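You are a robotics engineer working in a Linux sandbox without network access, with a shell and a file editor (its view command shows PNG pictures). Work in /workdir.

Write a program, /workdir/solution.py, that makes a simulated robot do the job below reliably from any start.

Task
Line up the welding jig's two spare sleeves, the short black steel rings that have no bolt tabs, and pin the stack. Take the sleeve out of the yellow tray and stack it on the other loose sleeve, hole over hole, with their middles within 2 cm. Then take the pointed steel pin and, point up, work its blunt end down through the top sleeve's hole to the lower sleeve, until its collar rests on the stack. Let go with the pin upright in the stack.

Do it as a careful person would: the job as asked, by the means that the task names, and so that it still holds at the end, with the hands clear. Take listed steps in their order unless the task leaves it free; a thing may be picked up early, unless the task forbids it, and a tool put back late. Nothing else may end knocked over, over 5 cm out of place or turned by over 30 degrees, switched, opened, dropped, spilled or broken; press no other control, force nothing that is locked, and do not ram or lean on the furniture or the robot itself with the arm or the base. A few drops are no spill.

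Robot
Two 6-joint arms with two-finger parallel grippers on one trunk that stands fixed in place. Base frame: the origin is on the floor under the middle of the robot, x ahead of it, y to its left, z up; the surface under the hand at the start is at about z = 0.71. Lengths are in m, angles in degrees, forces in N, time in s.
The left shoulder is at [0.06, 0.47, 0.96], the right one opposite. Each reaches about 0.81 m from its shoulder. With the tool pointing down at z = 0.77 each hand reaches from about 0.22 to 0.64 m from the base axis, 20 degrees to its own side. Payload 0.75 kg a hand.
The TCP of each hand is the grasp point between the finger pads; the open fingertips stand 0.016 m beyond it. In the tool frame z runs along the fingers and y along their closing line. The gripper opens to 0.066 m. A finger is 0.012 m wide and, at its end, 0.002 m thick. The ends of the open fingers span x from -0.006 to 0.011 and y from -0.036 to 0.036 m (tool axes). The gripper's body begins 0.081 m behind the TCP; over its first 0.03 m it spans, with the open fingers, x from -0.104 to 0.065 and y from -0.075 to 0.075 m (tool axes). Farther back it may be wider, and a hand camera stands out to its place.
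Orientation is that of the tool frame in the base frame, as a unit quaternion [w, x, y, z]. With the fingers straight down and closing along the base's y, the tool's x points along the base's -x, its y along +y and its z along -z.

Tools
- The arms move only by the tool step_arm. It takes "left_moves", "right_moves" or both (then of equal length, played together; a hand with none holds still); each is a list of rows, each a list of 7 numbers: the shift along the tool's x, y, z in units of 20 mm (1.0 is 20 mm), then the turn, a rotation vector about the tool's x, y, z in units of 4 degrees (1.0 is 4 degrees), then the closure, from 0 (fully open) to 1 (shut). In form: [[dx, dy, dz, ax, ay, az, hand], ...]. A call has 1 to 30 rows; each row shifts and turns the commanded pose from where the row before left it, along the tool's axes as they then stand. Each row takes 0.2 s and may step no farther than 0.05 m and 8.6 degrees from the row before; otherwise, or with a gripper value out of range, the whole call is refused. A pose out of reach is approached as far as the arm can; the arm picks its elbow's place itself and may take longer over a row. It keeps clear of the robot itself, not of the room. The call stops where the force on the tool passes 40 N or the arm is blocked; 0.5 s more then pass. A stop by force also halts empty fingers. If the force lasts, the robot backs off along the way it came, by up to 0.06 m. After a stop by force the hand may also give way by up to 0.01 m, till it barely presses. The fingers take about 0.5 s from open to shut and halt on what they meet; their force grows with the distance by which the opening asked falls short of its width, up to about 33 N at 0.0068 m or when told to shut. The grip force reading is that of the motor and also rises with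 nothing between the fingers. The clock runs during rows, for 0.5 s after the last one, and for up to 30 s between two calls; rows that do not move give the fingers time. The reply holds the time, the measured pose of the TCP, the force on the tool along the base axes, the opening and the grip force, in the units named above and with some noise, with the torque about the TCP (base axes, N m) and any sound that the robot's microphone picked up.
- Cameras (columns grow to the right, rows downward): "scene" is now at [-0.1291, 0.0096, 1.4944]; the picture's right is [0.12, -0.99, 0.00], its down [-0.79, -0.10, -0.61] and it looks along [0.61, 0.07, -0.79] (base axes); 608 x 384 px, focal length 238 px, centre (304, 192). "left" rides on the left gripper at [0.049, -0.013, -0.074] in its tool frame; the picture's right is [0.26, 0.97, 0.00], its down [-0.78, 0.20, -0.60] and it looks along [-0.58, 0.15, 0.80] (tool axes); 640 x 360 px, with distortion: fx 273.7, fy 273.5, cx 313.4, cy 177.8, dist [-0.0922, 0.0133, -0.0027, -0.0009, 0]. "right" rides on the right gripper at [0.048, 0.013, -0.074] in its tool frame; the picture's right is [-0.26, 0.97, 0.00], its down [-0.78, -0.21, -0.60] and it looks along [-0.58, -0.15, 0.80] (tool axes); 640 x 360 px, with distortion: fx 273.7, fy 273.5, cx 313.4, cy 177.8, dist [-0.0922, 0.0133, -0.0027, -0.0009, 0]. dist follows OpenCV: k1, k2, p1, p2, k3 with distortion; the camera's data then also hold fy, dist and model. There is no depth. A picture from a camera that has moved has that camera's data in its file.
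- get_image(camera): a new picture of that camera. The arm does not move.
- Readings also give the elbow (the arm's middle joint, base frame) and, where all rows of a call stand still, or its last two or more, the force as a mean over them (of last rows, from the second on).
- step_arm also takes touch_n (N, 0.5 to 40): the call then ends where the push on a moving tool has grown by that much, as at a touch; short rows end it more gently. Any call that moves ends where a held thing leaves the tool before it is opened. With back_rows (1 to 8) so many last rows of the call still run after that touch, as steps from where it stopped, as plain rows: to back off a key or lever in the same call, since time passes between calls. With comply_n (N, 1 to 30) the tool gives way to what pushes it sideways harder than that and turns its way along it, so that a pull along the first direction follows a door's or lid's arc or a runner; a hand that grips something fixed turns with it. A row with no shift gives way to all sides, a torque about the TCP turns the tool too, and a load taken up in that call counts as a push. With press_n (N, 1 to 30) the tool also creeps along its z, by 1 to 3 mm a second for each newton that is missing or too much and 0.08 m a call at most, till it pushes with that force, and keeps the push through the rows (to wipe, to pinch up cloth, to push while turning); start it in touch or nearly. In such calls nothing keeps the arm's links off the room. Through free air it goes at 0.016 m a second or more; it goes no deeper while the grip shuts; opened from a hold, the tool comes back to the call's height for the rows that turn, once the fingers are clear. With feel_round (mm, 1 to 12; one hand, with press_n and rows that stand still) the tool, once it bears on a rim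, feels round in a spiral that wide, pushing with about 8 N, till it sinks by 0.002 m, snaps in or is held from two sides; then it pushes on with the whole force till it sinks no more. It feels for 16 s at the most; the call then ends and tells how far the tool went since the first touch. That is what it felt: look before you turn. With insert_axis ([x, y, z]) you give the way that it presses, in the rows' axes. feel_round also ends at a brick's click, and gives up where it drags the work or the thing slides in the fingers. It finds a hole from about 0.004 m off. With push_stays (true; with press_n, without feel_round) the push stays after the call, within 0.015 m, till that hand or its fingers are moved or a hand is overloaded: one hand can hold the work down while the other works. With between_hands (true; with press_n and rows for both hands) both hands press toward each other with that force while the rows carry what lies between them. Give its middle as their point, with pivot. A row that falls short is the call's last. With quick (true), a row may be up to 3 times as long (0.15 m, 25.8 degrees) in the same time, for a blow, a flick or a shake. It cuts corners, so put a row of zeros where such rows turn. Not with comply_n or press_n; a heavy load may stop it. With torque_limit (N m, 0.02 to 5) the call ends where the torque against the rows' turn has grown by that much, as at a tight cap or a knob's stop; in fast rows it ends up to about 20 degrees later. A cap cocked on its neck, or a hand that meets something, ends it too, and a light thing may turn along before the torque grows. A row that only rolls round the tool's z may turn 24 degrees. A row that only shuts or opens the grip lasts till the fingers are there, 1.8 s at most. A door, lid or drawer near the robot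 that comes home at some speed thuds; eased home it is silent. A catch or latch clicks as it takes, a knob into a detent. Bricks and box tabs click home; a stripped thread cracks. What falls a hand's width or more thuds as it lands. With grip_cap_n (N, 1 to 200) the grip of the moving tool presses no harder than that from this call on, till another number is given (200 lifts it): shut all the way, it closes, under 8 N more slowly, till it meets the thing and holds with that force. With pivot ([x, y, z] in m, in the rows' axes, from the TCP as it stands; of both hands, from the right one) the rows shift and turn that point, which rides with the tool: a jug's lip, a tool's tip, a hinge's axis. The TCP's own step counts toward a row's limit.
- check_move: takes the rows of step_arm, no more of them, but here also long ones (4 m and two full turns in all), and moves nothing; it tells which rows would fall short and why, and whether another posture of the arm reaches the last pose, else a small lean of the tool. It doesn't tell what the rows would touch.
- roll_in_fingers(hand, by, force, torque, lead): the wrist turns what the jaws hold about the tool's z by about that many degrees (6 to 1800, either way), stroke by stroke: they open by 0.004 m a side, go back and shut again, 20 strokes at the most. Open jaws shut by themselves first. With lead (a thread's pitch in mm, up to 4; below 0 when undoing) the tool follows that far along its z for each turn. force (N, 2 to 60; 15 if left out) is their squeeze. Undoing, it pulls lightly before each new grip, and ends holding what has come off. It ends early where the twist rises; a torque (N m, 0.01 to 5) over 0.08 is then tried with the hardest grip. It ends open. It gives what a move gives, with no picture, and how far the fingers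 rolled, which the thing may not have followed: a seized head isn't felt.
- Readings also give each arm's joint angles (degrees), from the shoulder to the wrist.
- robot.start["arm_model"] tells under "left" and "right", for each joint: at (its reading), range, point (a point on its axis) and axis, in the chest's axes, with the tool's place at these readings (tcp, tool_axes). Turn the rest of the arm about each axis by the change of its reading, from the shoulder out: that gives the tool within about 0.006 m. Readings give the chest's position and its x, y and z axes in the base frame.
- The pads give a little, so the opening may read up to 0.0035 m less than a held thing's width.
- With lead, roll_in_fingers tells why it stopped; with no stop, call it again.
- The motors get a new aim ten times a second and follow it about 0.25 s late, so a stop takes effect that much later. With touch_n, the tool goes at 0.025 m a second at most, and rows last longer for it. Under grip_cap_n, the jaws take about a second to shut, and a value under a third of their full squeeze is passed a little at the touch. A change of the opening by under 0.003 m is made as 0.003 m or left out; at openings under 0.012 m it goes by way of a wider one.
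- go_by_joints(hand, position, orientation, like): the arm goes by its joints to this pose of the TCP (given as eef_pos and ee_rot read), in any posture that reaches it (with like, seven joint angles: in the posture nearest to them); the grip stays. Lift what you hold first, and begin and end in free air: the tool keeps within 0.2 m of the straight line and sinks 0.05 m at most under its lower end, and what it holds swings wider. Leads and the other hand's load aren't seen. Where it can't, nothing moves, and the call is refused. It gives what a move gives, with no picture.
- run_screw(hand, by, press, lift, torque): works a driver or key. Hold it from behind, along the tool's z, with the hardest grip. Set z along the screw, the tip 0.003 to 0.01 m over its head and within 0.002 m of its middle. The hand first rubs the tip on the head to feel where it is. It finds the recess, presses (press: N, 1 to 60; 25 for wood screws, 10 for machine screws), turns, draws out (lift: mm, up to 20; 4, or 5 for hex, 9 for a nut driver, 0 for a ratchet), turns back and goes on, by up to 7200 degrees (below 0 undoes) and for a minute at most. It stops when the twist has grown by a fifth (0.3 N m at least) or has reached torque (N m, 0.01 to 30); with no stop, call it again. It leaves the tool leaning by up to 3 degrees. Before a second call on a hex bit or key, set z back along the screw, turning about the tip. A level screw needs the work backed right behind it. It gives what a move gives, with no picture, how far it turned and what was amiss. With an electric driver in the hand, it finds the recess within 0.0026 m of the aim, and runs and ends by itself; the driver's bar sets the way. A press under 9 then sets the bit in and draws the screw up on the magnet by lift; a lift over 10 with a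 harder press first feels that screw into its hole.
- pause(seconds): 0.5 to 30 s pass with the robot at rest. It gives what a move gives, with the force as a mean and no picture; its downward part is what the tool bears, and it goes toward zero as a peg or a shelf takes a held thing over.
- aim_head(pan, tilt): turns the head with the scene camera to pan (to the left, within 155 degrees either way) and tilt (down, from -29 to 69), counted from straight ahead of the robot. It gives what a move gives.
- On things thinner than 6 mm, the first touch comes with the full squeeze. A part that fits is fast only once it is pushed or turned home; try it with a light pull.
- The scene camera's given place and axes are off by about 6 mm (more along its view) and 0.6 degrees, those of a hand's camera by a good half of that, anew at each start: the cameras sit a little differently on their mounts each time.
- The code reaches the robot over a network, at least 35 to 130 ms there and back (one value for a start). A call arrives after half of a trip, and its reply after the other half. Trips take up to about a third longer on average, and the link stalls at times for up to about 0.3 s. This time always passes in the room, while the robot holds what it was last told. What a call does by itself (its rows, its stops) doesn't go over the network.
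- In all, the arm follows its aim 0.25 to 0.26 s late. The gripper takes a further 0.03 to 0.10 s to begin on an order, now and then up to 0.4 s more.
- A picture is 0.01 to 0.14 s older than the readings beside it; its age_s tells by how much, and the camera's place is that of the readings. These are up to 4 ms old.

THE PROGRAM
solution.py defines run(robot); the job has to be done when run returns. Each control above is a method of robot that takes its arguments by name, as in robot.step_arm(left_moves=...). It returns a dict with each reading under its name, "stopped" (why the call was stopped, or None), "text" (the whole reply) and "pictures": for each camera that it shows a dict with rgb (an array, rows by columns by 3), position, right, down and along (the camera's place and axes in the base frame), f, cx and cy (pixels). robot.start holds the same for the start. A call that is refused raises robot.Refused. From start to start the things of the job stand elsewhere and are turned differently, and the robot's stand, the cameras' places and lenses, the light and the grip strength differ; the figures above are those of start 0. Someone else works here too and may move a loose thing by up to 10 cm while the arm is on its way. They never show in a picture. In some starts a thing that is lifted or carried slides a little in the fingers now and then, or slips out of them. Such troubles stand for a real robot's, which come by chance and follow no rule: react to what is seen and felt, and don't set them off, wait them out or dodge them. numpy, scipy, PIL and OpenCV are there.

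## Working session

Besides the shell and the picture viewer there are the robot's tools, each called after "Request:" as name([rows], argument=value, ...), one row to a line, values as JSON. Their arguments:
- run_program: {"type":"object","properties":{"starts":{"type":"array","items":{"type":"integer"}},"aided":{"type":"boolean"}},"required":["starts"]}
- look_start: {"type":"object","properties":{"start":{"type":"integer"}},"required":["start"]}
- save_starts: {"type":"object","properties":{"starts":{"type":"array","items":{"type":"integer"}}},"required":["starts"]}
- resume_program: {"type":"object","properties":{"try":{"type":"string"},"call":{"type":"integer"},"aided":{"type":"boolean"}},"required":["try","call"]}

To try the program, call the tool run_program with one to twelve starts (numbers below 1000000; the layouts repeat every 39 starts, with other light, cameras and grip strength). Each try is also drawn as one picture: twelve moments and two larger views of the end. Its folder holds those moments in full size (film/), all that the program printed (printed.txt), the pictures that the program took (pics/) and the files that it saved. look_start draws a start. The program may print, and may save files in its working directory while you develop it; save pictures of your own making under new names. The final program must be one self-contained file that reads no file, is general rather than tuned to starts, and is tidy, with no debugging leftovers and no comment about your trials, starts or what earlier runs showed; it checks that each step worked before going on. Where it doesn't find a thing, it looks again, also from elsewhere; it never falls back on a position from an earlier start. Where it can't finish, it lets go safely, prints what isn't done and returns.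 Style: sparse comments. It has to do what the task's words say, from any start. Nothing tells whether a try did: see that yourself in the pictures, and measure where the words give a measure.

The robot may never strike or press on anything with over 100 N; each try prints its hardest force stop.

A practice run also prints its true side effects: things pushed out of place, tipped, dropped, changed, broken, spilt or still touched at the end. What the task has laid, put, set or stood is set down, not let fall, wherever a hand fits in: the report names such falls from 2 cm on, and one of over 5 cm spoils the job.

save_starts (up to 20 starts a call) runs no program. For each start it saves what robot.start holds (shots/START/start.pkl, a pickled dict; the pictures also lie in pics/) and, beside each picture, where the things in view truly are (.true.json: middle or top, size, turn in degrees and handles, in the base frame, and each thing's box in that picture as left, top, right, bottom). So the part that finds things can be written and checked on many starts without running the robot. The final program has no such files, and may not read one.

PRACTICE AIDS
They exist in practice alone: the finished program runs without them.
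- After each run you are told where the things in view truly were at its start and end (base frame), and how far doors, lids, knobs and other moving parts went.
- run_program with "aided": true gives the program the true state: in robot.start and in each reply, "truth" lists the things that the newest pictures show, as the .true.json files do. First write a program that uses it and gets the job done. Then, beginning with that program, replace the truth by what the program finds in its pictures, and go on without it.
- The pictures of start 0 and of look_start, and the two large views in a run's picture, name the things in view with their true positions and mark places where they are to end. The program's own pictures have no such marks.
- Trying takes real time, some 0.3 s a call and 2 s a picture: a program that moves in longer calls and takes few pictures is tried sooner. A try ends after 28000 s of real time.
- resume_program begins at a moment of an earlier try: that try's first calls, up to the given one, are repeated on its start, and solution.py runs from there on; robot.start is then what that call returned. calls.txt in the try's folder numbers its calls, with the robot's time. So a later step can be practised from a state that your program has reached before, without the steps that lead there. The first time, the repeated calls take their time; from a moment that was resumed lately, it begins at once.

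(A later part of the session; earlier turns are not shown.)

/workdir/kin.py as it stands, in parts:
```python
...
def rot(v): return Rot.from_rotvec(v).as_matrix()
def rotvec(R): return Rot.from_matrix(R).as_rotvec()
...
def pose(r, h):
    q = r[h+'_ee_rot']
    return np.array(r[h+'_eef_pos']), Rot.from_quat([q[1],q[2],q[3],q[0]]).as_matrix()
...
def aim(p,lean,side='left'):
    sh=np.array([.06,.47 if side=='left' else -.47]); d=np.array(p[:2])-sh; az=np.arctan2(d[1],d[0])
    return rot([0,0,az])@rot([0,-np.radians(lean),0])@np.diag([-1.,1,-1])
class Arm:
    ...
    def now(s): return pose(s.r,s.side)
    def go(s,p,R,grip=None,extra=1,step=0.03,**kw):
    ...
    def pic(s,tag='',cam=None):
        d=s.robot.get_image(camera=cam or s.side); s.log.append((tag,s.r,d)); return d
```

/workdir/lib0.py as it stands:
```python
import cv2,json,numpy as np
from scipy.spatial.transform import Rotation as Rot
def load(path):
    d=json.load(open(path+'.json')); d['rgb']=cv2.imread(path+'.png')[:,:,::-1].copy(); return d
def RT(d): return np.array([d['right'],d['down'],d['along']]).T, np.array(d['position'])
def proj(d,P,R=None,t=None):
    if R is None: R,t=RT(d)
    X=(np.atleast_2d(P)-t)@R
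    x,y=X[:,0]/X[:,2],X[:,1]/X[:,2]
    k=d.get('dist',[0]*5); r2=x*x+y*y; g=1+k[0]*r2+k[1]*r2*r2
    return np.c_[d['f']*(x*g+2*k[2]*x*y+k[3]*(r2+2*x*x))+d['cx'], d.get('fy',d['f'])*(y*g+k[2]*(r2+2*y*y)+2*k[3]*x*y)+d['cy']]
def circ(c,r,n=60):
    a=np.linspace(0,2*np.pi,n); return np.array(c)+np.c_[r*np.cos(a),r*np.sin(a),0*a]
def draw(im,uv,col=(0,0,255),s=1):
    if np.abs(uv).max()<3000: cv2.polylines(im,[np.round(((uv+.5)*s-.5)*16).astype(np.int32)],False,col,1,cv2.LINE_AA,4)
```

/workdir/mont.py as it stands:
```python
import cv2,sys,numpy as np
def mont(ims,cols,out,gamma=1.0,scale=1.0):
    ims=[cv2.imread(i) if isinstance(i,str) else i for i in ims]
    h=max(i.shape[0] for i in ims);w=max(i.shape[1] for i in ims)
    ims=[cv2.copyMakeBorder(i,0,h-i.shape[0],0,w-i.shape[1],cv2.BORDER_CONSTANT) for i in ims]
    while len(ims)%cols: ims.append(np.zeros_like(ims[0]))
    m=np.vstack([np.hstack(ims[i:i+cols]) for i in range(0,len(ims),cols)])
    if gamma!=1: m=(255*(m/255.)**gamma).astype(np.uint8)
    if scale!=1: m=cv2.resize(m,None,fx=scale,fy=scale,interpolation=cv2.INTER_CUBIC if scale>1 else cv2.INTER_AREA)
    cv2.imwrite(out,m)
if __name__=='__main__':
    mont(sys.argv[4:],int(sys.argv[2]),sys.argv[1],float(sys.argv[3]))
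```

Request:
run_program(starts=[1], aided=true)

```text
start 1: the program ran to its end; ended at 67 s after 75 calls; force stops 0; side effects: pin is still touched; picture: runs/007_start1/film.png
truly, at the start (base frame, m): spare bush middle [0.33, 0.23, 0.729], turned -90.0 degrees; spare bush middle [0.498, 0.009, 0.725], turned -25.0 degrees; locating pin middle [0.53, 0.18, 0.75], turned -90.0 degrees; pin tray middle [0.35, 0.23, 0.727], turned -90.0 degrees; shim middle [0.5, -0.215, 0.711], turned -65.0 degrees; gusset bracket middle [0.65, 0.2, 0.728], turned -78.0 degrees
truly, at the end (base frame, m): spare bush middle [0.499, 0.001, 0.755], turned -96.0 degrees; spare bush middle [0.498, 0.009, 0.725], turned -25.0 degrees; locating pin middle [0.499, 0.002, 0.812], turned -100.0 degrees; shim middle [0.5, -0.215, 0.711], turned -65.0 degrees; pin tray middle [0.352, 0.22, 0.727], turned -91.0 degrees; gusset bracket middle [0.65, 0.2, 0.728], turned -78.0 degrees; shim middle [0.61, -0.275, 0.712], turned -125.0 degrees
truly, parts that move: front right hand clamp turns from 0 (shut) to 75 (open) degrees: -0 at the start, -0 to -0 on the way, -0 at the end
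rque: [-0.2, -0.25, 0.03]
left_grip_width: 0.0558
left_finger_force: 0.0
left_joint angles: [46.3, 43.9, 0.0, 72.1, 0.7, 41.6, -1.8]
left_elbow: [0.233, 0.2879, 1.1351]
right_eef_pos: [0.3483, -0.1523, 0.8635]
right_ee_rot: [0.276, -0.384, 0.872, 0.124]
right_ft_force: [-1.8, -1.7, -1.6]
right_wrist_torque: [0.19, -0.27, 0.03]
right_grip_width: 0.066
right_finger_force: 0.1
right_joint angles: [47.7, 9.6, 0.0, 127.3, 1.1, 8.0, -0.9]
right_elbow: [0.133, -0.3899, 1.2461]
left joints allow a turn about the tool's z of: [170.0, -170.0]
chest position: [0.0001, -0.0, 0.9599]
chest axes: [[1.0, 0.0, 0.0], [0.0, 1.0, 0.0], [0.0, 0.0, 1.0]]
head pan, tilt: [8.8, 42.4]
[0.5  0.01 0.86] err [-0.78  3.3  19.09] [-1.   -1.01 -0.06] [-17.5, 19.7, -1.0] 0.0558 0.1 None
[0.53 0.18 0.86] err [0.03 1.18 0.17] [ 0.05 -0.06 -0.07] [10.2, -6.0, -4.3] 0.0458 0.0 None
[0.53 0.18 0.8 ] err [-0.63 -0.07 -2.84] [0.1  0.42 0.24] [4.4, -3.5, 2.4] 0.0458 0.0 None
[0.53 0.18 0.77] err [ 0.04 -1.29 -0.21] [-0.14 -0.26 -0.14] [2.4, -0.9, 3.6] 0.0458 0.1 None
time: 48.5
left_eef_pos: [0.5267, 0.1845, 0.7592]
left_ee_rot: [0.2, 0.279, 0.938, -0.054]
left_ft_force: [-4.2, 2.3, 3.2]
left_mean force: [-2.99, 2.38, 3.35]
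left_wrist_torque: [-0.08, -0.35, -0.06]
left_grip_width: 0.0248
left_finger_force: 26.6
left_joint angles: [31.4, 41.8, 0.0, 90.5, 0.1, 23.8, -1.9]
left_elbow: [0.2681, 0.3429, 1.1442]
right_eef_pos: [0.3486, -0.1522, 0.8641]
right_ee_rot: [0.276, -0.384, 0.872, 0.124]
right_ft_force: [-1.3, -0.2, -0.9]
right_mean force: [-0.96, 0.08, -0.71]
right_wrist_torque: [0.12, -0.09, 0.05]
right_grip_width: 0.066
right_finger_force: 0.0
right_joint angles: [47.7, 9.6, 0.0, 127.2, 1.1, 8.1, -0.9]
right_elbow: [0.133, -0.3899, 1.2461]
left joints allow a turn about the tool's z of: [170.0, -170.0]
chest position: [0.0001, -0.0, 0.9599]
chest axes: [[1.0, 0.0, 0.0], [0.0, 1.0, 0.0], [0.0, 0.0, 1.0]]
head pan, tilt: [8.8, 42.4]
[0.53 0.18 0.78] err [-2.98  3.85 -6.29] [0.9  1.17 0.37] [11.6, -3.0, -9.1] 0.0164 26.3 None
[0.53 0.18 0.79] err [-1.73  2.36 -2.7 ] [0.4  0.56 0.16] [13.4, -5.0, -10.9] 0.0163 26.1 None
[0.53 0.18 0.81] err [ 0.07 -2.46  4.38] [-0.43 -0.55 -0.3 ] [-6.2, 2.6, -6.8] 0.0163 25.7 None
[0.53 0.18 0.85] err [-0.38  0.3  -0.27] [0.4  0.45 0.08] [-3.1, 1.6, -10.6] 0.0163 26.2 None
[0.5  0.01 0.86] err [ 0.73 -1.04  1.16] [ 0.03 -0.18 -0.15] [-0.8, 1.9, 2.7] 0.0163 25.3 None
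[0.5  0.01 0.83] err [-0.71 -0.21 -2.02] [ 0.16  0.4  -0.19] [-1.6, 0.9, 0.9] 0.0163 26.4 None
```

```bash
cd /workdir; grep -v -E '^(right|chest|head|left_(ee_rot|elbow|wrist|joint|mean)|left joints)' runs/007_start1/printed.txt | head -32; python3 -c "
import pickle
from mont import mont
s,L,R=pickle.load(open('runs/007_start1/log.pkl','rb'))
print([(i,t) for i,(t,r,d) in enumerate(L)],[(i,t) for i,(t,r,d) in enumerate(R)])
a=[d['pictures']['left']['rgb'][:,:,::-1] for t,r,d in L];b=[d['pictures']['right']['rgb'][:,:,::-1] for t,r,d in R]
mont([a[0],a[1],a[4],b[1],a[7],a[8],a[13],a[15],b[-1]],3,'v/a.png',.7)
"
```

```text
[0.33 0.23 0.83] err [ 0.22 -0.39 -0.92] [-0.39  0.02 -0.31] [1.9, -3.6, 3.2] 0.066 0.0 None
[0.33 0.23 0.78] err [-0.91  0.4  -1.32] [ 0.25  0.17 -0.29] [4.9, -2.9, 4.6] 0.066 0.0 None
[0.33 0.23 0.73] err [ 0.38 -1.15  1.1 ] [-0.08 -0.33 -0.32] [-11.3, 9.0, 16.5] 0.0655 0.1 None
time: 17.3
left_eef_pos: [0.3273, 0.233, 0.7316]
left_ft_force: [-5.7, 5.6, 17.3]
left_grip_width: 0.0398
left_finger_force: 25.7
[0.33 0.23 0.82] err [-1.93  0.77 -1.02] [ 0.02  0.28 -0.08] [-2.4, 0.8, -11.6] 0.0398 26.1 None
[0.5  0.01 0.82] err [ 0.1  -0.53 -0.32] [-0.18  0.18 -0.21] [-4.6, 5.6, 0.8] 0.0398 26.5 None
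[0.5  0.01 0.78] err [-0.84 -0.05 -2.42] [0.03 0.39 0.31] [2.2, -3.5, -0.1] 0.0398 25.7 None
time: 30.8
left_eef_pos: [0.4939, 0.0122, 0.7568]
left_ft_force: [16.0, -16.8, -1.1]
left_grip_width: 0.0398
left_finger_force: 25.7
stopped in row 5 (left hand): the force on the tool changed by as much as was asked; the commanded pose now lies on the row's line, as far along as the tool got
[0.5  0.01 0.76]
time: 34.8
left_eef_pos: [0.4707, 0.0373, 0.8186]
left_ft_force: [14.3, -15.8, -6.1]
left_grip_width: 0.0558
left_finger_force: 0.0
[0.5  0.01 0.86] err [-0.78  3.3  19.09] [-1.   -1.01 -0.06] [-17.5, 19.7, -1.0] 0.0558 0.1 None
[0.53 0.18 0.86] err [0.03 1.18 0.17] [ 0.05 -0.06 -0.07] [10.2, -6.0, -4.3] 0.0458 0.0 None
[0.53 0.18 0.8 ] err [-0.63 -0.07 -2.84] [0.1  0.42 0.24] [4.4, -3.5, 2.4] 0.0458 0.0 None
[0.53 0.18 0.77] err [ 0.04 -1.29 -0.21] [-0.14 -0.26 -0.14] [2.4, -0.9, 3.6] 0.0458 0.1 None
time: 48.5
left_eef_pos: [0.5267, 0.1845, 0.7592]
left_ft_force: [-4.2, 2.3, 3.2]
left_grip_width: 0.0248
left_finger_force: 26.6
[(0, 'pre'), (1, 'grip'), (2, 'lift'), (3, 'over'), (4, 'over'), (5, 'touch'), (6, 'open'), (7, 'back'), (8, 'pre'), (9, 'grip'), (10, 'lift'), (11, 'lift'), (12, 'lift'), (13, 'lift'), (14, 'over'), (15, 'over'), (16, 'close')] [(0, 'over'), (1, 'over'), (2, 'touch'), (3, 'open'), (4, 'back'), (5, 'over'), (6, 'over'), (7, 'close')]
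```

View /workdir/v/a.png

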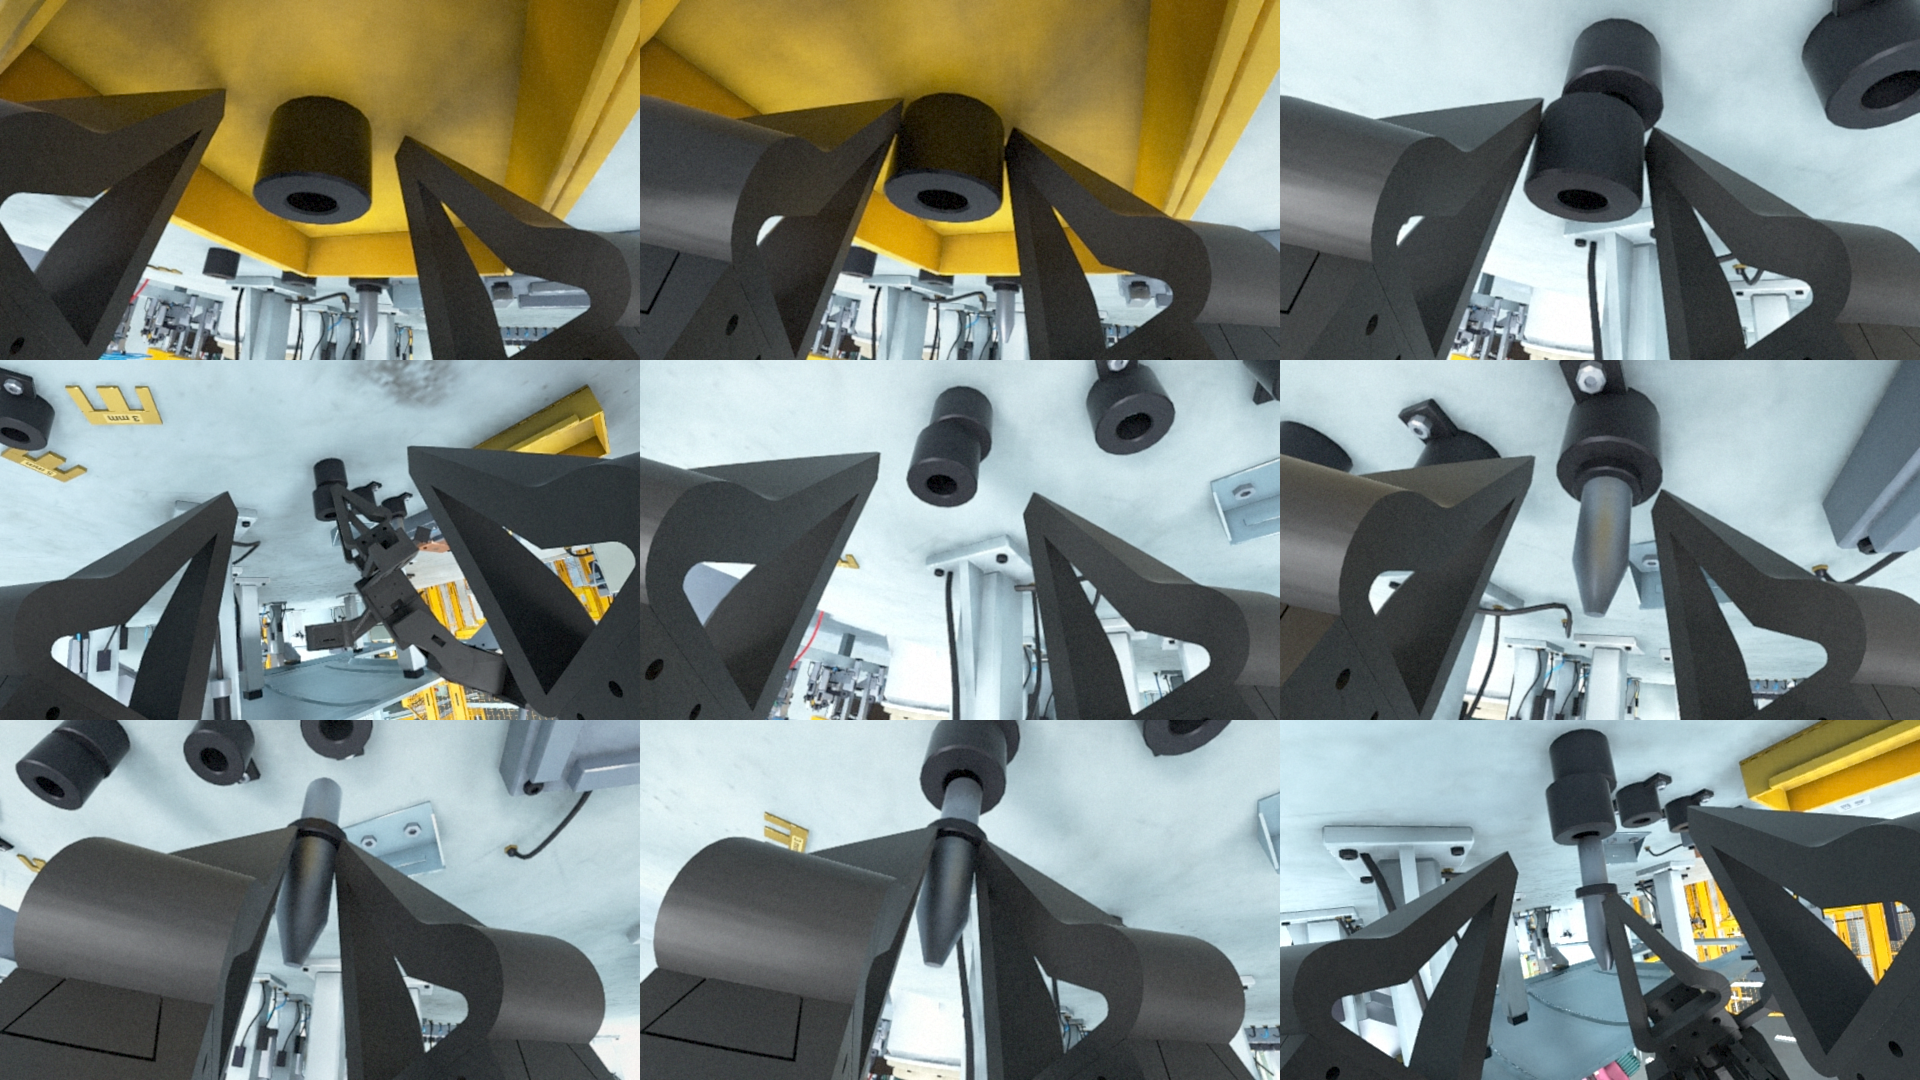

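```bash
cd /workdir; python3 -c "
import pickle,cv2
from mont import mont
s,L,R=pickle.load(open('runs/007_start1/log.pkl','rb'))
a=[d['pictures']['left']['rgb'][:,:,::-1] for t,r,d in L];b=[d['pictures']['right']['rgb'][:,:,::-1] for t,r,d in R]
mont([a[8][0:270,265:395],a[13][0:270,255:385],a[15][0:270,255:385],b[-1][0:270,245:375]],4,'v/a.png',.55,3.5)
mont([b[0][90:360,230:530],b[5][90:360,230:530]],2,'v/b.png',.5,2.5)
"
```

```text
(no output)
```

View /workdir/v/a.png

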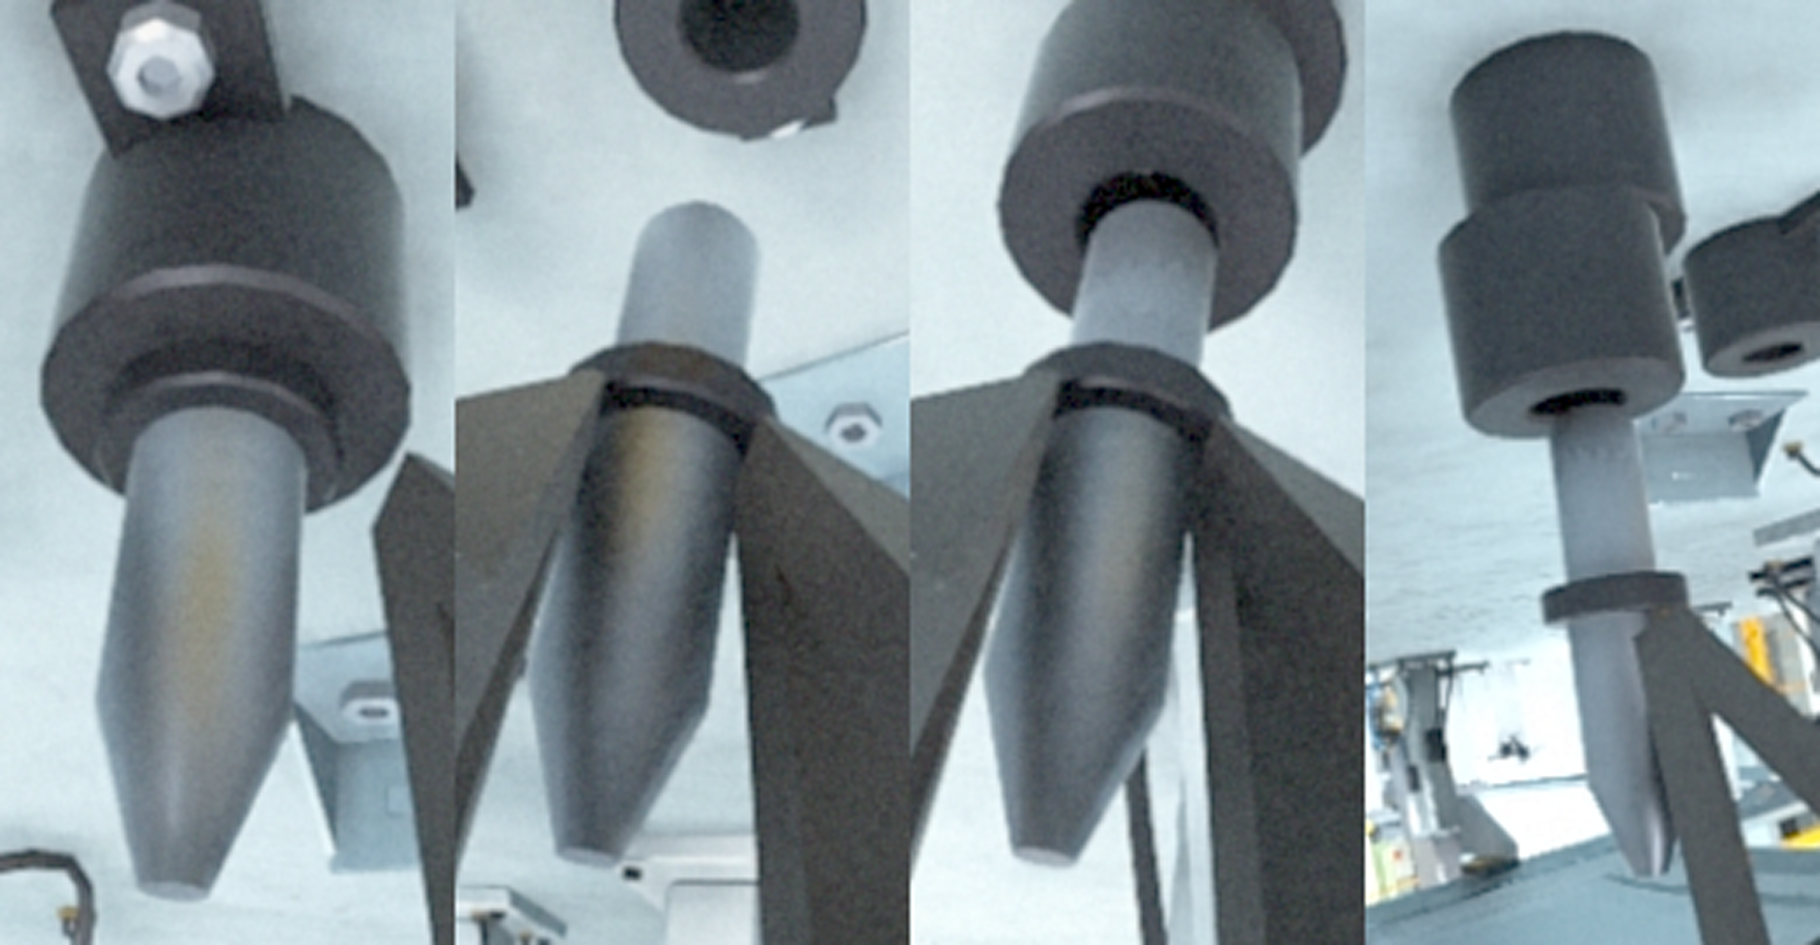

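View /workdir/v/b.png

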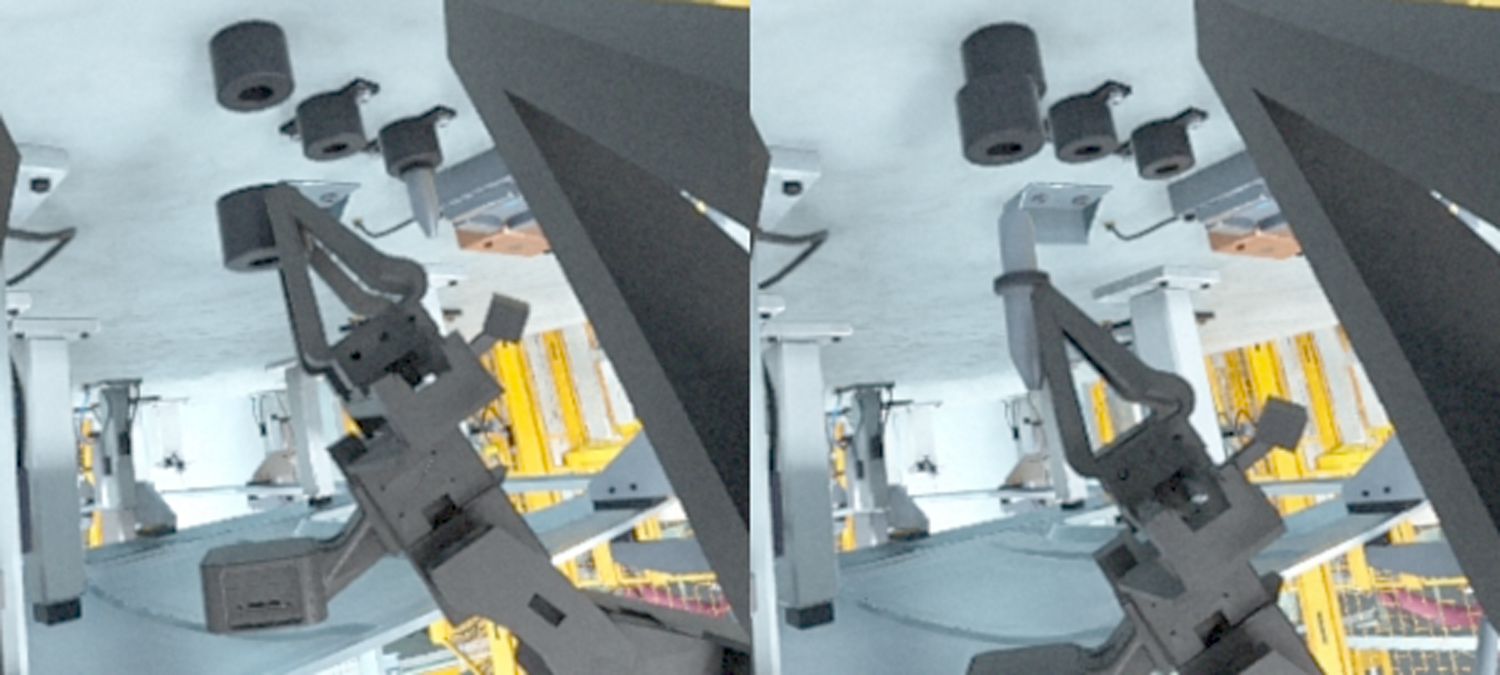

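```bash
cd /workdir; cat > solution.py <<'EOF'
import sys; sys.path.insert(0,'/workdir')
import numpy as np, pickle
from kin import *
np.set_printoptions(suppress=True,linewidth=200,precision=3)
def run(robot):
    L=Arm(robot,'left'); Rr=Arm(robot,'right')
    p=[.3,-.4,1.0]; Rr.go(p,aim(p,0,'right'))
    p=[.35,.15,.92]; L.go(p,aim(p,20))
    def check(path):
        p0,R0=L.cmd; rows=[]
        for p,R in path:
            rows.append([float(x) for x in np.r_[R0.T@(np.array(p)-p0)/.02,np.degrees(rotvec(R0.T@R))/4,0]]); p0,R0=np.array(p),R
        return robot.check_move(left_moves=rows)
    first=True
    for lean in (0,15,25,35):
        for yaw in (0,-25,25,60):
            out=[]
            for x in (.26,.24,.22,.20,.18):
                p=np.array([x,.13,.733]); R=rot([0,0,np.radians(yaw)])@aim(p,lean)
                r=check([(p+[.05,0,.12],R),(p+[0,0,.03],R),(p,R)])
                if first: print(r); first=False
                out.append(r['text'])
            print(lean,yaw,[o[:110] for o in out if 'short' in o][:1],[('short' in o)*1 for o in out])
    for lean in (0,38):
      for rad in (.57,.58,.59,.6,.61):
        rr=rad+.2*np.sin(np.radians(lean))
        p=np.array([.06+rr*.5,.47-rr*.866,.76]); print(lean,rad,check([(p,aim(p,lean))])['text'])
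    for pan,tilt in ((0,60),):
        robot.aim_head(pan=pan,tilt=tilt); robot.get_image(camera='scene')
    p=[.33,.1,.95]; L.go(p,rot([0,np.radians(30),0])@np.diag([-1.,1,-1])); L.pic()
    p=[.33,.1,.88]; L.go(p,rot([0,np.radians(30),0])@np.diag([-1.,1,-1])); L.pic(); robot.get_image(camera='scene')
EOF
```

```text
(no output)
```

Request:
run_program(starts=[13], aided=true)

```text
start 13: the program ran to its end; ended at 18 s after 99 calls; force stops 0; side effects: none; picture: runs/008_start13/film.png
truly, at the start (base frame, m): spare bush middle [0.23, 0.13, 0.729], turned -90.0 degrees; spare bush middle [0.228, -0.082, 0.725], turned -116.0 degrees; locating pin middle [0.43, 0.08, 0.75], turned -90.0 degrees; shim middle [0.4, -0.315, 0.711], turned -65.0 degrees; pin tray middle [0.25, 0.13, 0.727], turned -90.0 degrees; front right hand clamp middle [0.673, -0.169, 1.195], turned to -0.0 degrees (shut 0.0, open 75.0); shim middle [0.51, -0.375, 0.712], turned -125.0 degrees; gusset bracket middle [0.55, 0.1, 0.728], turned -78.0 degrees
truly, at the end (base frame, m): spare bush middle [0.23, 0.13, 0.729], turned -90.0 degrees; spare bush middle [0.228, -0.082, 0.725], turned -116.0 degrees; locating pin middle [0.43, 0.08, 0.75], turned -90.0 degrees; pin tray middle [0.25, 0.13, 0.727], turned -90.0 degrees; gusset bracket middle [0.55, 0.1, 0.728], turned -78.0 degrees; shim middle [0.4, -0.315, 0.711], turned -65.0 degrees; shim middle [0.51, -0.375, 0.712], turned -125.0 degrees
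truly, parts that move: front right hand clamp turns from 0 (shut) to 75 (open) degrees: -0 at the start, -0 to -0 on the way, -0 at the end
[1, 1, 1, 1, 1]
15 -25 ["left hand would fall short: row 3 (row 3: the arm would meet the robot's body; short by 0.033 m and 0.0 degree"] [0, 1, 1, 1, 1]
15 25 ["left hand would fall short: row 2, 3 (row 2: the arm would meet the robot's body; short by 0.01 m and 0.0 degr"] [0, 1, 1, 1, 1]
15 60 ["left hand would fall short: row 2, 3 (row 2: the arm would meet the robot's body; short by 0.016 m and 0.0 deg"] [0, 1, 1, 1, 1]
25 0 ["left hand would fall short: row 2, 3 (row 2: the arm would meet the robot's body; short by 0.006 m and 0.0 deg"] [1, 1, 1, 1, 1]
25 -25 ["left hand would fall short: row 2, 3 (row 2: the arm would meet the robot's body; short by 0.011 m and 0.0 deg"] [0, 1, 1, 1, 1]
25 25 ["left hand would fall short: row 2, 3 (row 2: the arm would meet the robot's body; short by 0.006 m and 0.0 deg"] [1, 1, 1, 1, 1]
25 60 ["left hand would fall short: row 2, 3 (row 2: the arm would meet the robot's body; short by 0.019 m and 0.0 deg"] [1, 1, 1, 1, 1]
35 0 ["left hand would fall short: row 2, 3 (row 2: the arm can't take that pose from this posture; short by 0.076 m "] [1, 1, 1, 1, 1]
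35 -25 ["left hand would fall short: row 2, 3 (row 2: the arm would meet the robot's body; short by 0.02 m and 0.0 degr"] [0, 1, 1, 1, 1]
35 25 ["left hand would fall short: row 2, 3 (row 2: the arm would meet the robot's body; short by 0.019 m and 0.0 deg"] [1, 1, 1, 1, 1]
35 60 ["left hand would fall short: row 2, 3 (row 2: the arm would meet the robot's body; short by 0.033 m and 0.0 deg"] [1, 1, 1, 1, 1]
0 0.57 every row is in reach
0 0.58 every row is in reach
0 0.59 every row is in reach
0 0.6 every row is in reach
0 0.61 left hand would fall short: row 1 (row 1: joint 2 at its end (1 is at the shoulder); short by 0.008 m and 1.0 degrees; no clear posture reaches the last pose from here; it does with the tool turned by [-13.0, -8.0, 0.0] degrees about the base axes)
38 0.57 every row is in reach
38 0.58 every row is in reach
38 0.59 every row is in reach
38 0.6 left hand would fall short: row 1 (row 1: joint 2 at its end (1 is at the shoulder); short by 0.012 m and 1.0 degrees; no clear posture reaches the last pose from here; it does with the tool turned by [-26.0, -15.0, 0.0] degrees about the base axes)
38 0.61 left hand would fall short: row 1 (row 1: joint 2 at its end (1 is at the shoulder); short by 0.024 m and 1.0 degrees; no clear posture reaches the last pose from here; it does with the tool turned by [-26.0, -15.0, 0.0] degrees about the base axes)
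```

```bash
cd /workdir; head -5 runs/008_start13/printed.txt | cut -c1-500; P=runs/008_start13/pics; ls $P; python3 mont.py v/a.png 2 0.7 $(ls $P/*_scene.png | tail -2) $(ls $P/*_left.png | tail -2)
```

```text
{'stopped': None, 'text': 'every row is in reach', 'every row is in reach': '', 'truth': [{'name': 'spare bush', 'centre': [0.23, 0.13, 0.729], 'size': [0.04, 0.04, 0.03], 'yaw': -90.0, 'tilt': 0, 'foot_top_z': [0.714, 0.744]}, {'name': 'spare bush', 'centre': [0.228, -0.082, 0.725], 'size': [0.04, 0.04, 0.03], 'yaw': -116.0, 'tilt': 0, 'foot_top_z': [0.71, 0.74]}, {'name': 'locating pin', 'centre': [0.43, 0.08, 0.75], 'size': [0.026, 0.026, 0.08], 'yaw': -90.0, 'tilt': 0, 'foot_top_z': [0.71, 0
0 0 ["left hand would fall short: row 3 (row 3: the arm would meet the robot's body; short by 0.026 m and 0.0 degree"] [0, 1, 1, 1, 1]
0 -25 ["left hand would fall short: row 3 (row 3: the arm would meet the robot's body; short by 0.026 m and 0.0 degree"] [0, 1, 1, 1, 1]
0 25 ["left hand would fall short: row 2, 3 (row 2: the arm would meet the robot's body; short by 0.026 m and 0.0 deg"] [0, 0, 1, 1, 1]
0 60 ["left hand would fall short: row 3 (row 3: the arm would meet the robot's body; short by 0.014 m and 0.0 degree"] [0, 1, 1, 1, 1]
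000_left.json
000_left.png
000_right.json
000_right.png
000_scene.json
000_scene.png
096_scene.json
096_scene.png
098_left.json
098_left.png
100_left.json
100_left.png
101_scene.json
101_scene.png
```

View /workdir/v/a.png

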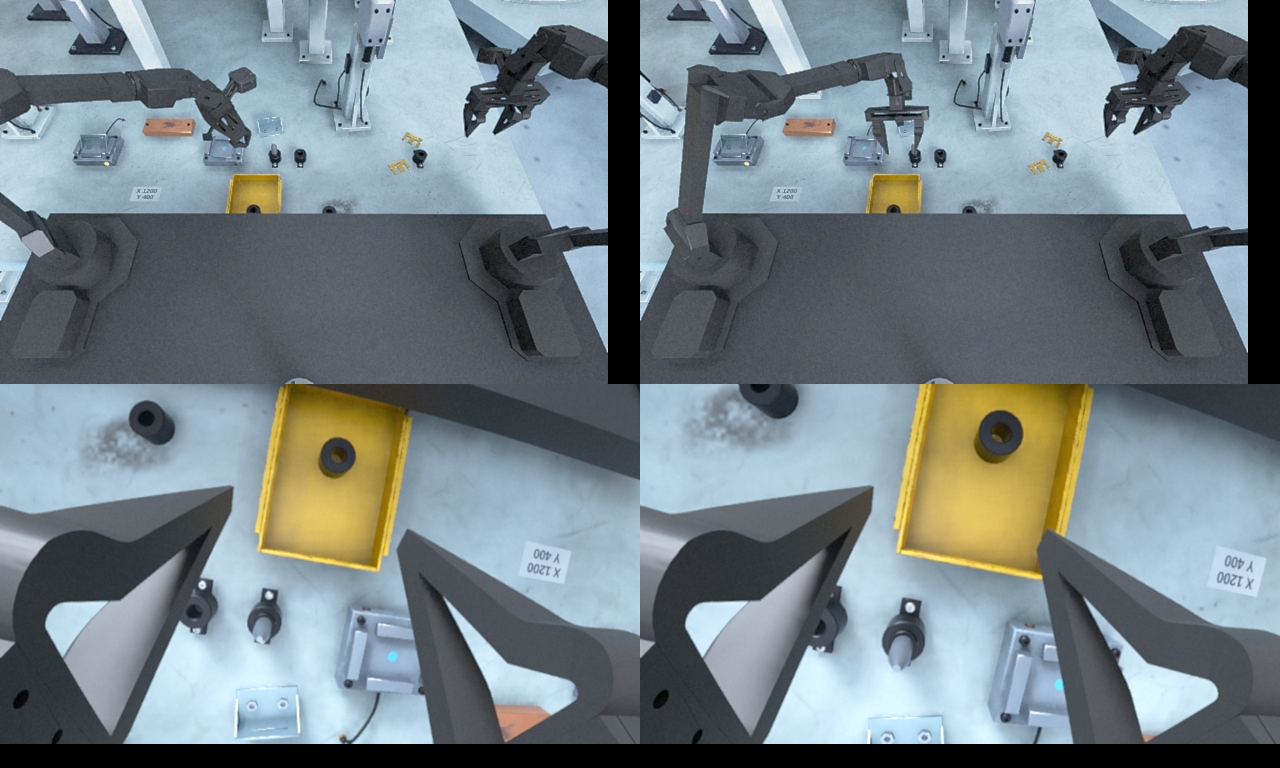

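```bash
cd /workdir; cat > solution.py <<'EOF'
import sys; sys.path.insert(0,'/workdir')
import numpy as np, pickle
from kin import *
np.set_printoptions(suppress=True,linewidth=250,precision=1)
def ori(az,lean): return rot([0,0,np.radians(az)])@rot([0,-np.radians(lean),0])@np.diag([-1.,1,-1])
def run(robot):
    L=Arm(robot,'left'); Rr=Arm(robot,'right')
    p=[.3,-.4,1.0]; Rr.go(p,aim(p,0,'right'))
    p=[.35,.15,.92]; L.go(p,ori(-100,20))
    def check(path):
        p0,R0=L.cmd; rows=[]
        for p,R in path:
            rows.append([float(x) for x in np.r_[R0.T@(np.array(p)-p0)/.02,np.degrees(rotvec(R0.T@R))/4,0]]); p0,R0=np.array(p),R
        return robot.check_move(left_moves=rows)
    for lean in (10,22,35):
        for az in (-70,-90,-110,-130,-150,-180):
            R=ori(az,lean); xs=np.arange(.29,.15,-.005)
            t=check([([.33,.13,.8],R)]+[([x,.13,.733],R) for x in xs])['text']
            import re
            m=re.search(r'row (\d+)',t)
            print(lean,az,'%.3f'%xs[int(m.group(1))-3] if m else None,re.search(r'\(row \d+: (.{40})',t).group(1) if m else '')
    p=np.array([.42,-.02,.86]); R=aim(p,25); L.go(p,R); A=rot([0,0,np.arctan2(p[1]-.47,p[0]-.06)])
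    def seq(name,dz,n,**kw):
        E=[]
        for i in range(n):
            c=L.cmd[0]+[0,0,dz]; L.go(c,R,**kw); pp,RR=L.now()
            E.append(A.T@(pp+RR@R.T@[0,0,-.05]-c+[0,0,.05])*1000)
        print(name,L.r['time']);print(np.array(E).T)
    seq('zero',0,6); seq('tiny',-1e-5,12); seq('0.2',-2e-4,12); seq('1',-1e-3,12); seq('1 slow',-1e-3,12,step=.0002);seq('1 extra0',-1e-3,12,extra=0); seq('3 touch',-3e-3,8,touch_n=40); seq('up',1e-3,24)
EOF
```

```text
(no output)
```

Request:
run_program(starts=[13], aided=true)

```text
start 13: the program ran to its end; ended at 117 s after 119 calls; force stops 0; side effects: none; picture: runs/009_start13/film.png
truly, at the start (base frame, m): spare bush middle [0.23, 0.13, 0.729], turned -90.0 degrees; spare bush middle [0.228, -0.082, 0.725], turned -116.0 degrees; locating pin middle [0.43, 0.08, 0.75], turned -90.0 degrees; shim middle [0.4, -0.315, 0.711], turned -65.0 degrees; pin tray middle [0.25, 0.13, 0.727], turned -90.0 degrees; front right hand clamp middle [0.673, -0.169, 1.195], turned to -0.0 degrees (shut 0.0, open 75.0); shim middle [0.51, -0.375, 0.712], turned -125.0 degrees; gusset bracket middle [0.55, 0.1, 0.728], turned -78.0 degrees
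truly, at the end (base frame, m): spare bush middle [0.23, 0.13, 0.729], turned -90.0 degrees; spare bush middle [0.228, -0.082, 0.725], turned -116.0 degrees; locating pin middle [0.43, 0.08, 0.75], turned -90.0 degrees; gusset bracket middle [0.55, 0.1, 0.728], turned -78.0 degrees; pin tray middle [0.25, 0.13, 0.727], turned -90.0 degrees; shim middle [0.4, -0.315, 0.711], turned -65.0 degrees; shim middle [0.51, -0.375, 0.712], turned -125.0 degrees
truly, parts that move: front right hand clamp turns from 0 (shut) to 75 (open) degrees: -0 at the start, -0 to -0 on the way, -0 at the end
245 the arm would meet the robot's body; sho
10 -130 0.235 the arm would meet the robot's body; sho
10 -150 0.220 the arm would meet the robot's body; sho
10 -180 0.195 the arm would meet the robot's body; sho
22 -70 0.265 the arm would meet the robot's body; sho
22 -90 0.250 the arm would meet the robot's body; sho
22 -110 0.240 the arm would meet the robot's body; sho
22 -130 0.225 the arm would meet the robot's body; sho
22 -150 0.210 the arm would meet the robot's body; sho
22 -180 0.180 the arm would meet the robot's body; sho
35 -70 0.270 the arm would meet the robot's body; sho
35 -90 0.250 the arm would meet the robot's body; sho
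35 -110 0.235 the arm would meet the robot's body; sho
35 -130 0.215 the arm would meet the robot's body; sho
35 -150 0.200 the arm would meet the robot's body; sho
35 -180 0.175 the arm would meet the robot's body; sho
zero 15.9
[[-2.4 -2.2 -1.9 -1.9 -1.6 -1.4]
 [ 3.8  4.   3.9  3.8  3.3  3.4]
 [ 1.9  1.9  2.   2.1  2.4  2.4]]
tiny 27.9
[[-1.2 -1.1 -1.  -1.  -0.9 -0.8 -0.8 -0.7 -0.7 -0.7 -0.7 -0.6]
 [ 3.3  3.2  3.2  3.1  3.   3.   3.   2.9  2.9  2.8  2.8  3. ]
 [ 2.4  2.4  2.4  2.3  2.3  2.3  2.2  2.1  2.1  2.   1.9  1.9]]
0.2 39.7
[[-0.6 -0.6 -0.5 -0.3 -0.2 -0.1 -0.2 -0.8 -0.8 -0.8 -0.7 -0.8]
 [ 3.   3.   2.9  2.7  2.6  2.6  2.6  2.6  2.4  2.4  2.3  2.2]
 [ 2.   2.1  2.3  2.5  2.7  2.9  2.9  2.9  3.   3.2  3.2  3.2]]
1 51.6
[[-0.7 -1.  -0.8 -0.4 -0.3 -0.3 -0.2  0.2  0.1  0.2 -0.   0.8]
 [ 2.   2.   1.7  1.8  1.8  1.7  1.7  1.7  1.7  1.7  1.6  1.7]
 [ 3.9  4.2  4.1  4.6  3.8  4.1  4.3  4.   4.8  4.3  4.6  4.6]]
1 slow 75.6
[[0.4 1.  1.4 1.1 0.4 0.8 1.1 0.8 1.  1.1 0.8 0.9]
 [1.5 1.6 1.3 1.3 1.3 1.3 1.1 1.1 1.3 1.3 1.3 1.2]
 [4.5 4.8 4.7 4.8 2.9 3.5 2.7 2.6 2.7 1.6 1.8 1.4]]
1 extra0 85.0
[[0.9 2.  1.8 1.7 1.7 1.7 1.5 1.8 0.5 0.6 0.1 0.8]
 [1.  1.1 1.2 1.1 1.  1.  1.  0.8 1.1 1.2 1.  1.2]
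 [1.6 2.2 2.7 2.6 2.6 3.  2.8 3.2 0.6 1.4 0.9 1.3]]
3 touch 92.9
[[-0.   0.7  2.3  2.3  1.8  2.2  2.5  2.3]
 [ 1.2  1.1  1.4  1.4  1.3  1.2  1.1  1.1]
 [ 0.1  1.4  3.2  3.3  2.4  3.4  3.8  3.7]]
up 116.6
[[  1.6   1.3   1.3   1.    0.7   0.2  -0.6  -1.4  -1.4  -1.8  -3.4  -3.4  -4.   -4.4  -4.4  -5.3  -5.3  -5.5  -6.2  -6.2  -6.6  -6.4  -6.7  -7. ]
 [  1.3   1.3   1.2   1.3   1.3   1.1   1.1   1.1   1.    1.1   1.2   1.2   1.1   1.1   1.    1.    1.    1.1   1.1   1.1   1.1   1.    1.    1. ]
 [  2.    0.6  -0.7  -1.9  -3.2  -4.6  -6.   -7.4  -8.5  -9.6 -11.2 -12.  -13.1 -14.3 -15.1 -16.2 -17.  -18.  -19.  -19.8 -20.6 -21.5 -22.3 -23.1]]
```

```bash
cd /workdir; cat > t1.py <<'EOF'
import pickle,cv2,numpy as np
from kin import *
from lib0 import *
from sfm import und
from mont import mont
np.set_printoptions(suppress=True,linewidth=200,precision=2)
ims=[]
for side in ('left','right'):
    tips=[];G=[]
    for s in range(40):
        st=pickle.load(open(f'shots/{s}/start.pkl','rb')); d=st['pictures'][side]
        g=d['rgb'].max(2).astype(np.float32); G.append(g/np.percentile(g,75))
        m=cv2.morphologyEx((G[-1]<.5).astype(np.uint8),cv2.MORPH_OPEN,np.ones((2,2)))
    med=np.median(G,0); m=(med<.55).astype(np.uint8)
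    n,lab=cv2.connectedComponents(m)
    p,R=pose(st,side); Rc,tc=RT(d); Rm=R.T@Rc; tm=R.T@(tc-p); print(tm*1000,d['f'],d['cx'],d['dist'])
    im=np.dstack([np.clip(med*220,0,255).astype(np.uint8)]*3)
    for sg in (-1,1):
        for P,col in (([.006,.033,.016],(0,0,255)),([-.006,.033,.016],(0,255,0)),([.006,.035,.016],(255,0,0))):
            uv=proj(d,np.array(P)*[1,sg,1],Rm,tm)[0]; print(side,sg,P,uv); cv2.circle(im,tuple(np.round(uv).astype(int)),1,col,-1)
    ims.append(im)
mont([i[60:220,170:470] for i in ims],2,'v/a.png',1,3)
EOF
python3 t1.py
```

```text
[ 48.39 -12.46 -73.59] 273.7 313.4 [-0.09  0.01 -0.   -0.    0.  ]
left -1 [0.006, 0.033, 0.016] [223.83 105.48]
left -1 [-0.006, 0.033, 0.016] [221.42 135.43]
left -1 [0.006, 0.035, 0.016] [218.05 104.14]
left 1 [0.006, 0.033, 0.016] [399.56 147.93]
left 1 [-0.006, 0.033, 0.016] [386.8  172.64]
left 1 [0.006, 0.035, 0.016] [404.25 149.11]
[ 48.77  12.41 -73.77] 273.7 313.4 [-0.09  0.01 -0.   -0.    0.  ]
right -1 [0.006, 0.033, 0.016] [226.36 149.15]
right -1 [-0.006, 0.033, 0.016] [239.1  173.81]
right -1 [0.006, 0.035, 0.016] [221.65 150.33]
right 1 [0.006, 0.033, 0.016] [401.45 107.23]
right 1 [-0.006, 0.033, 0.016] [403.85 136.94]
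right 1 [0.006, 0.035, 0.016] [407.16 105.91]
```

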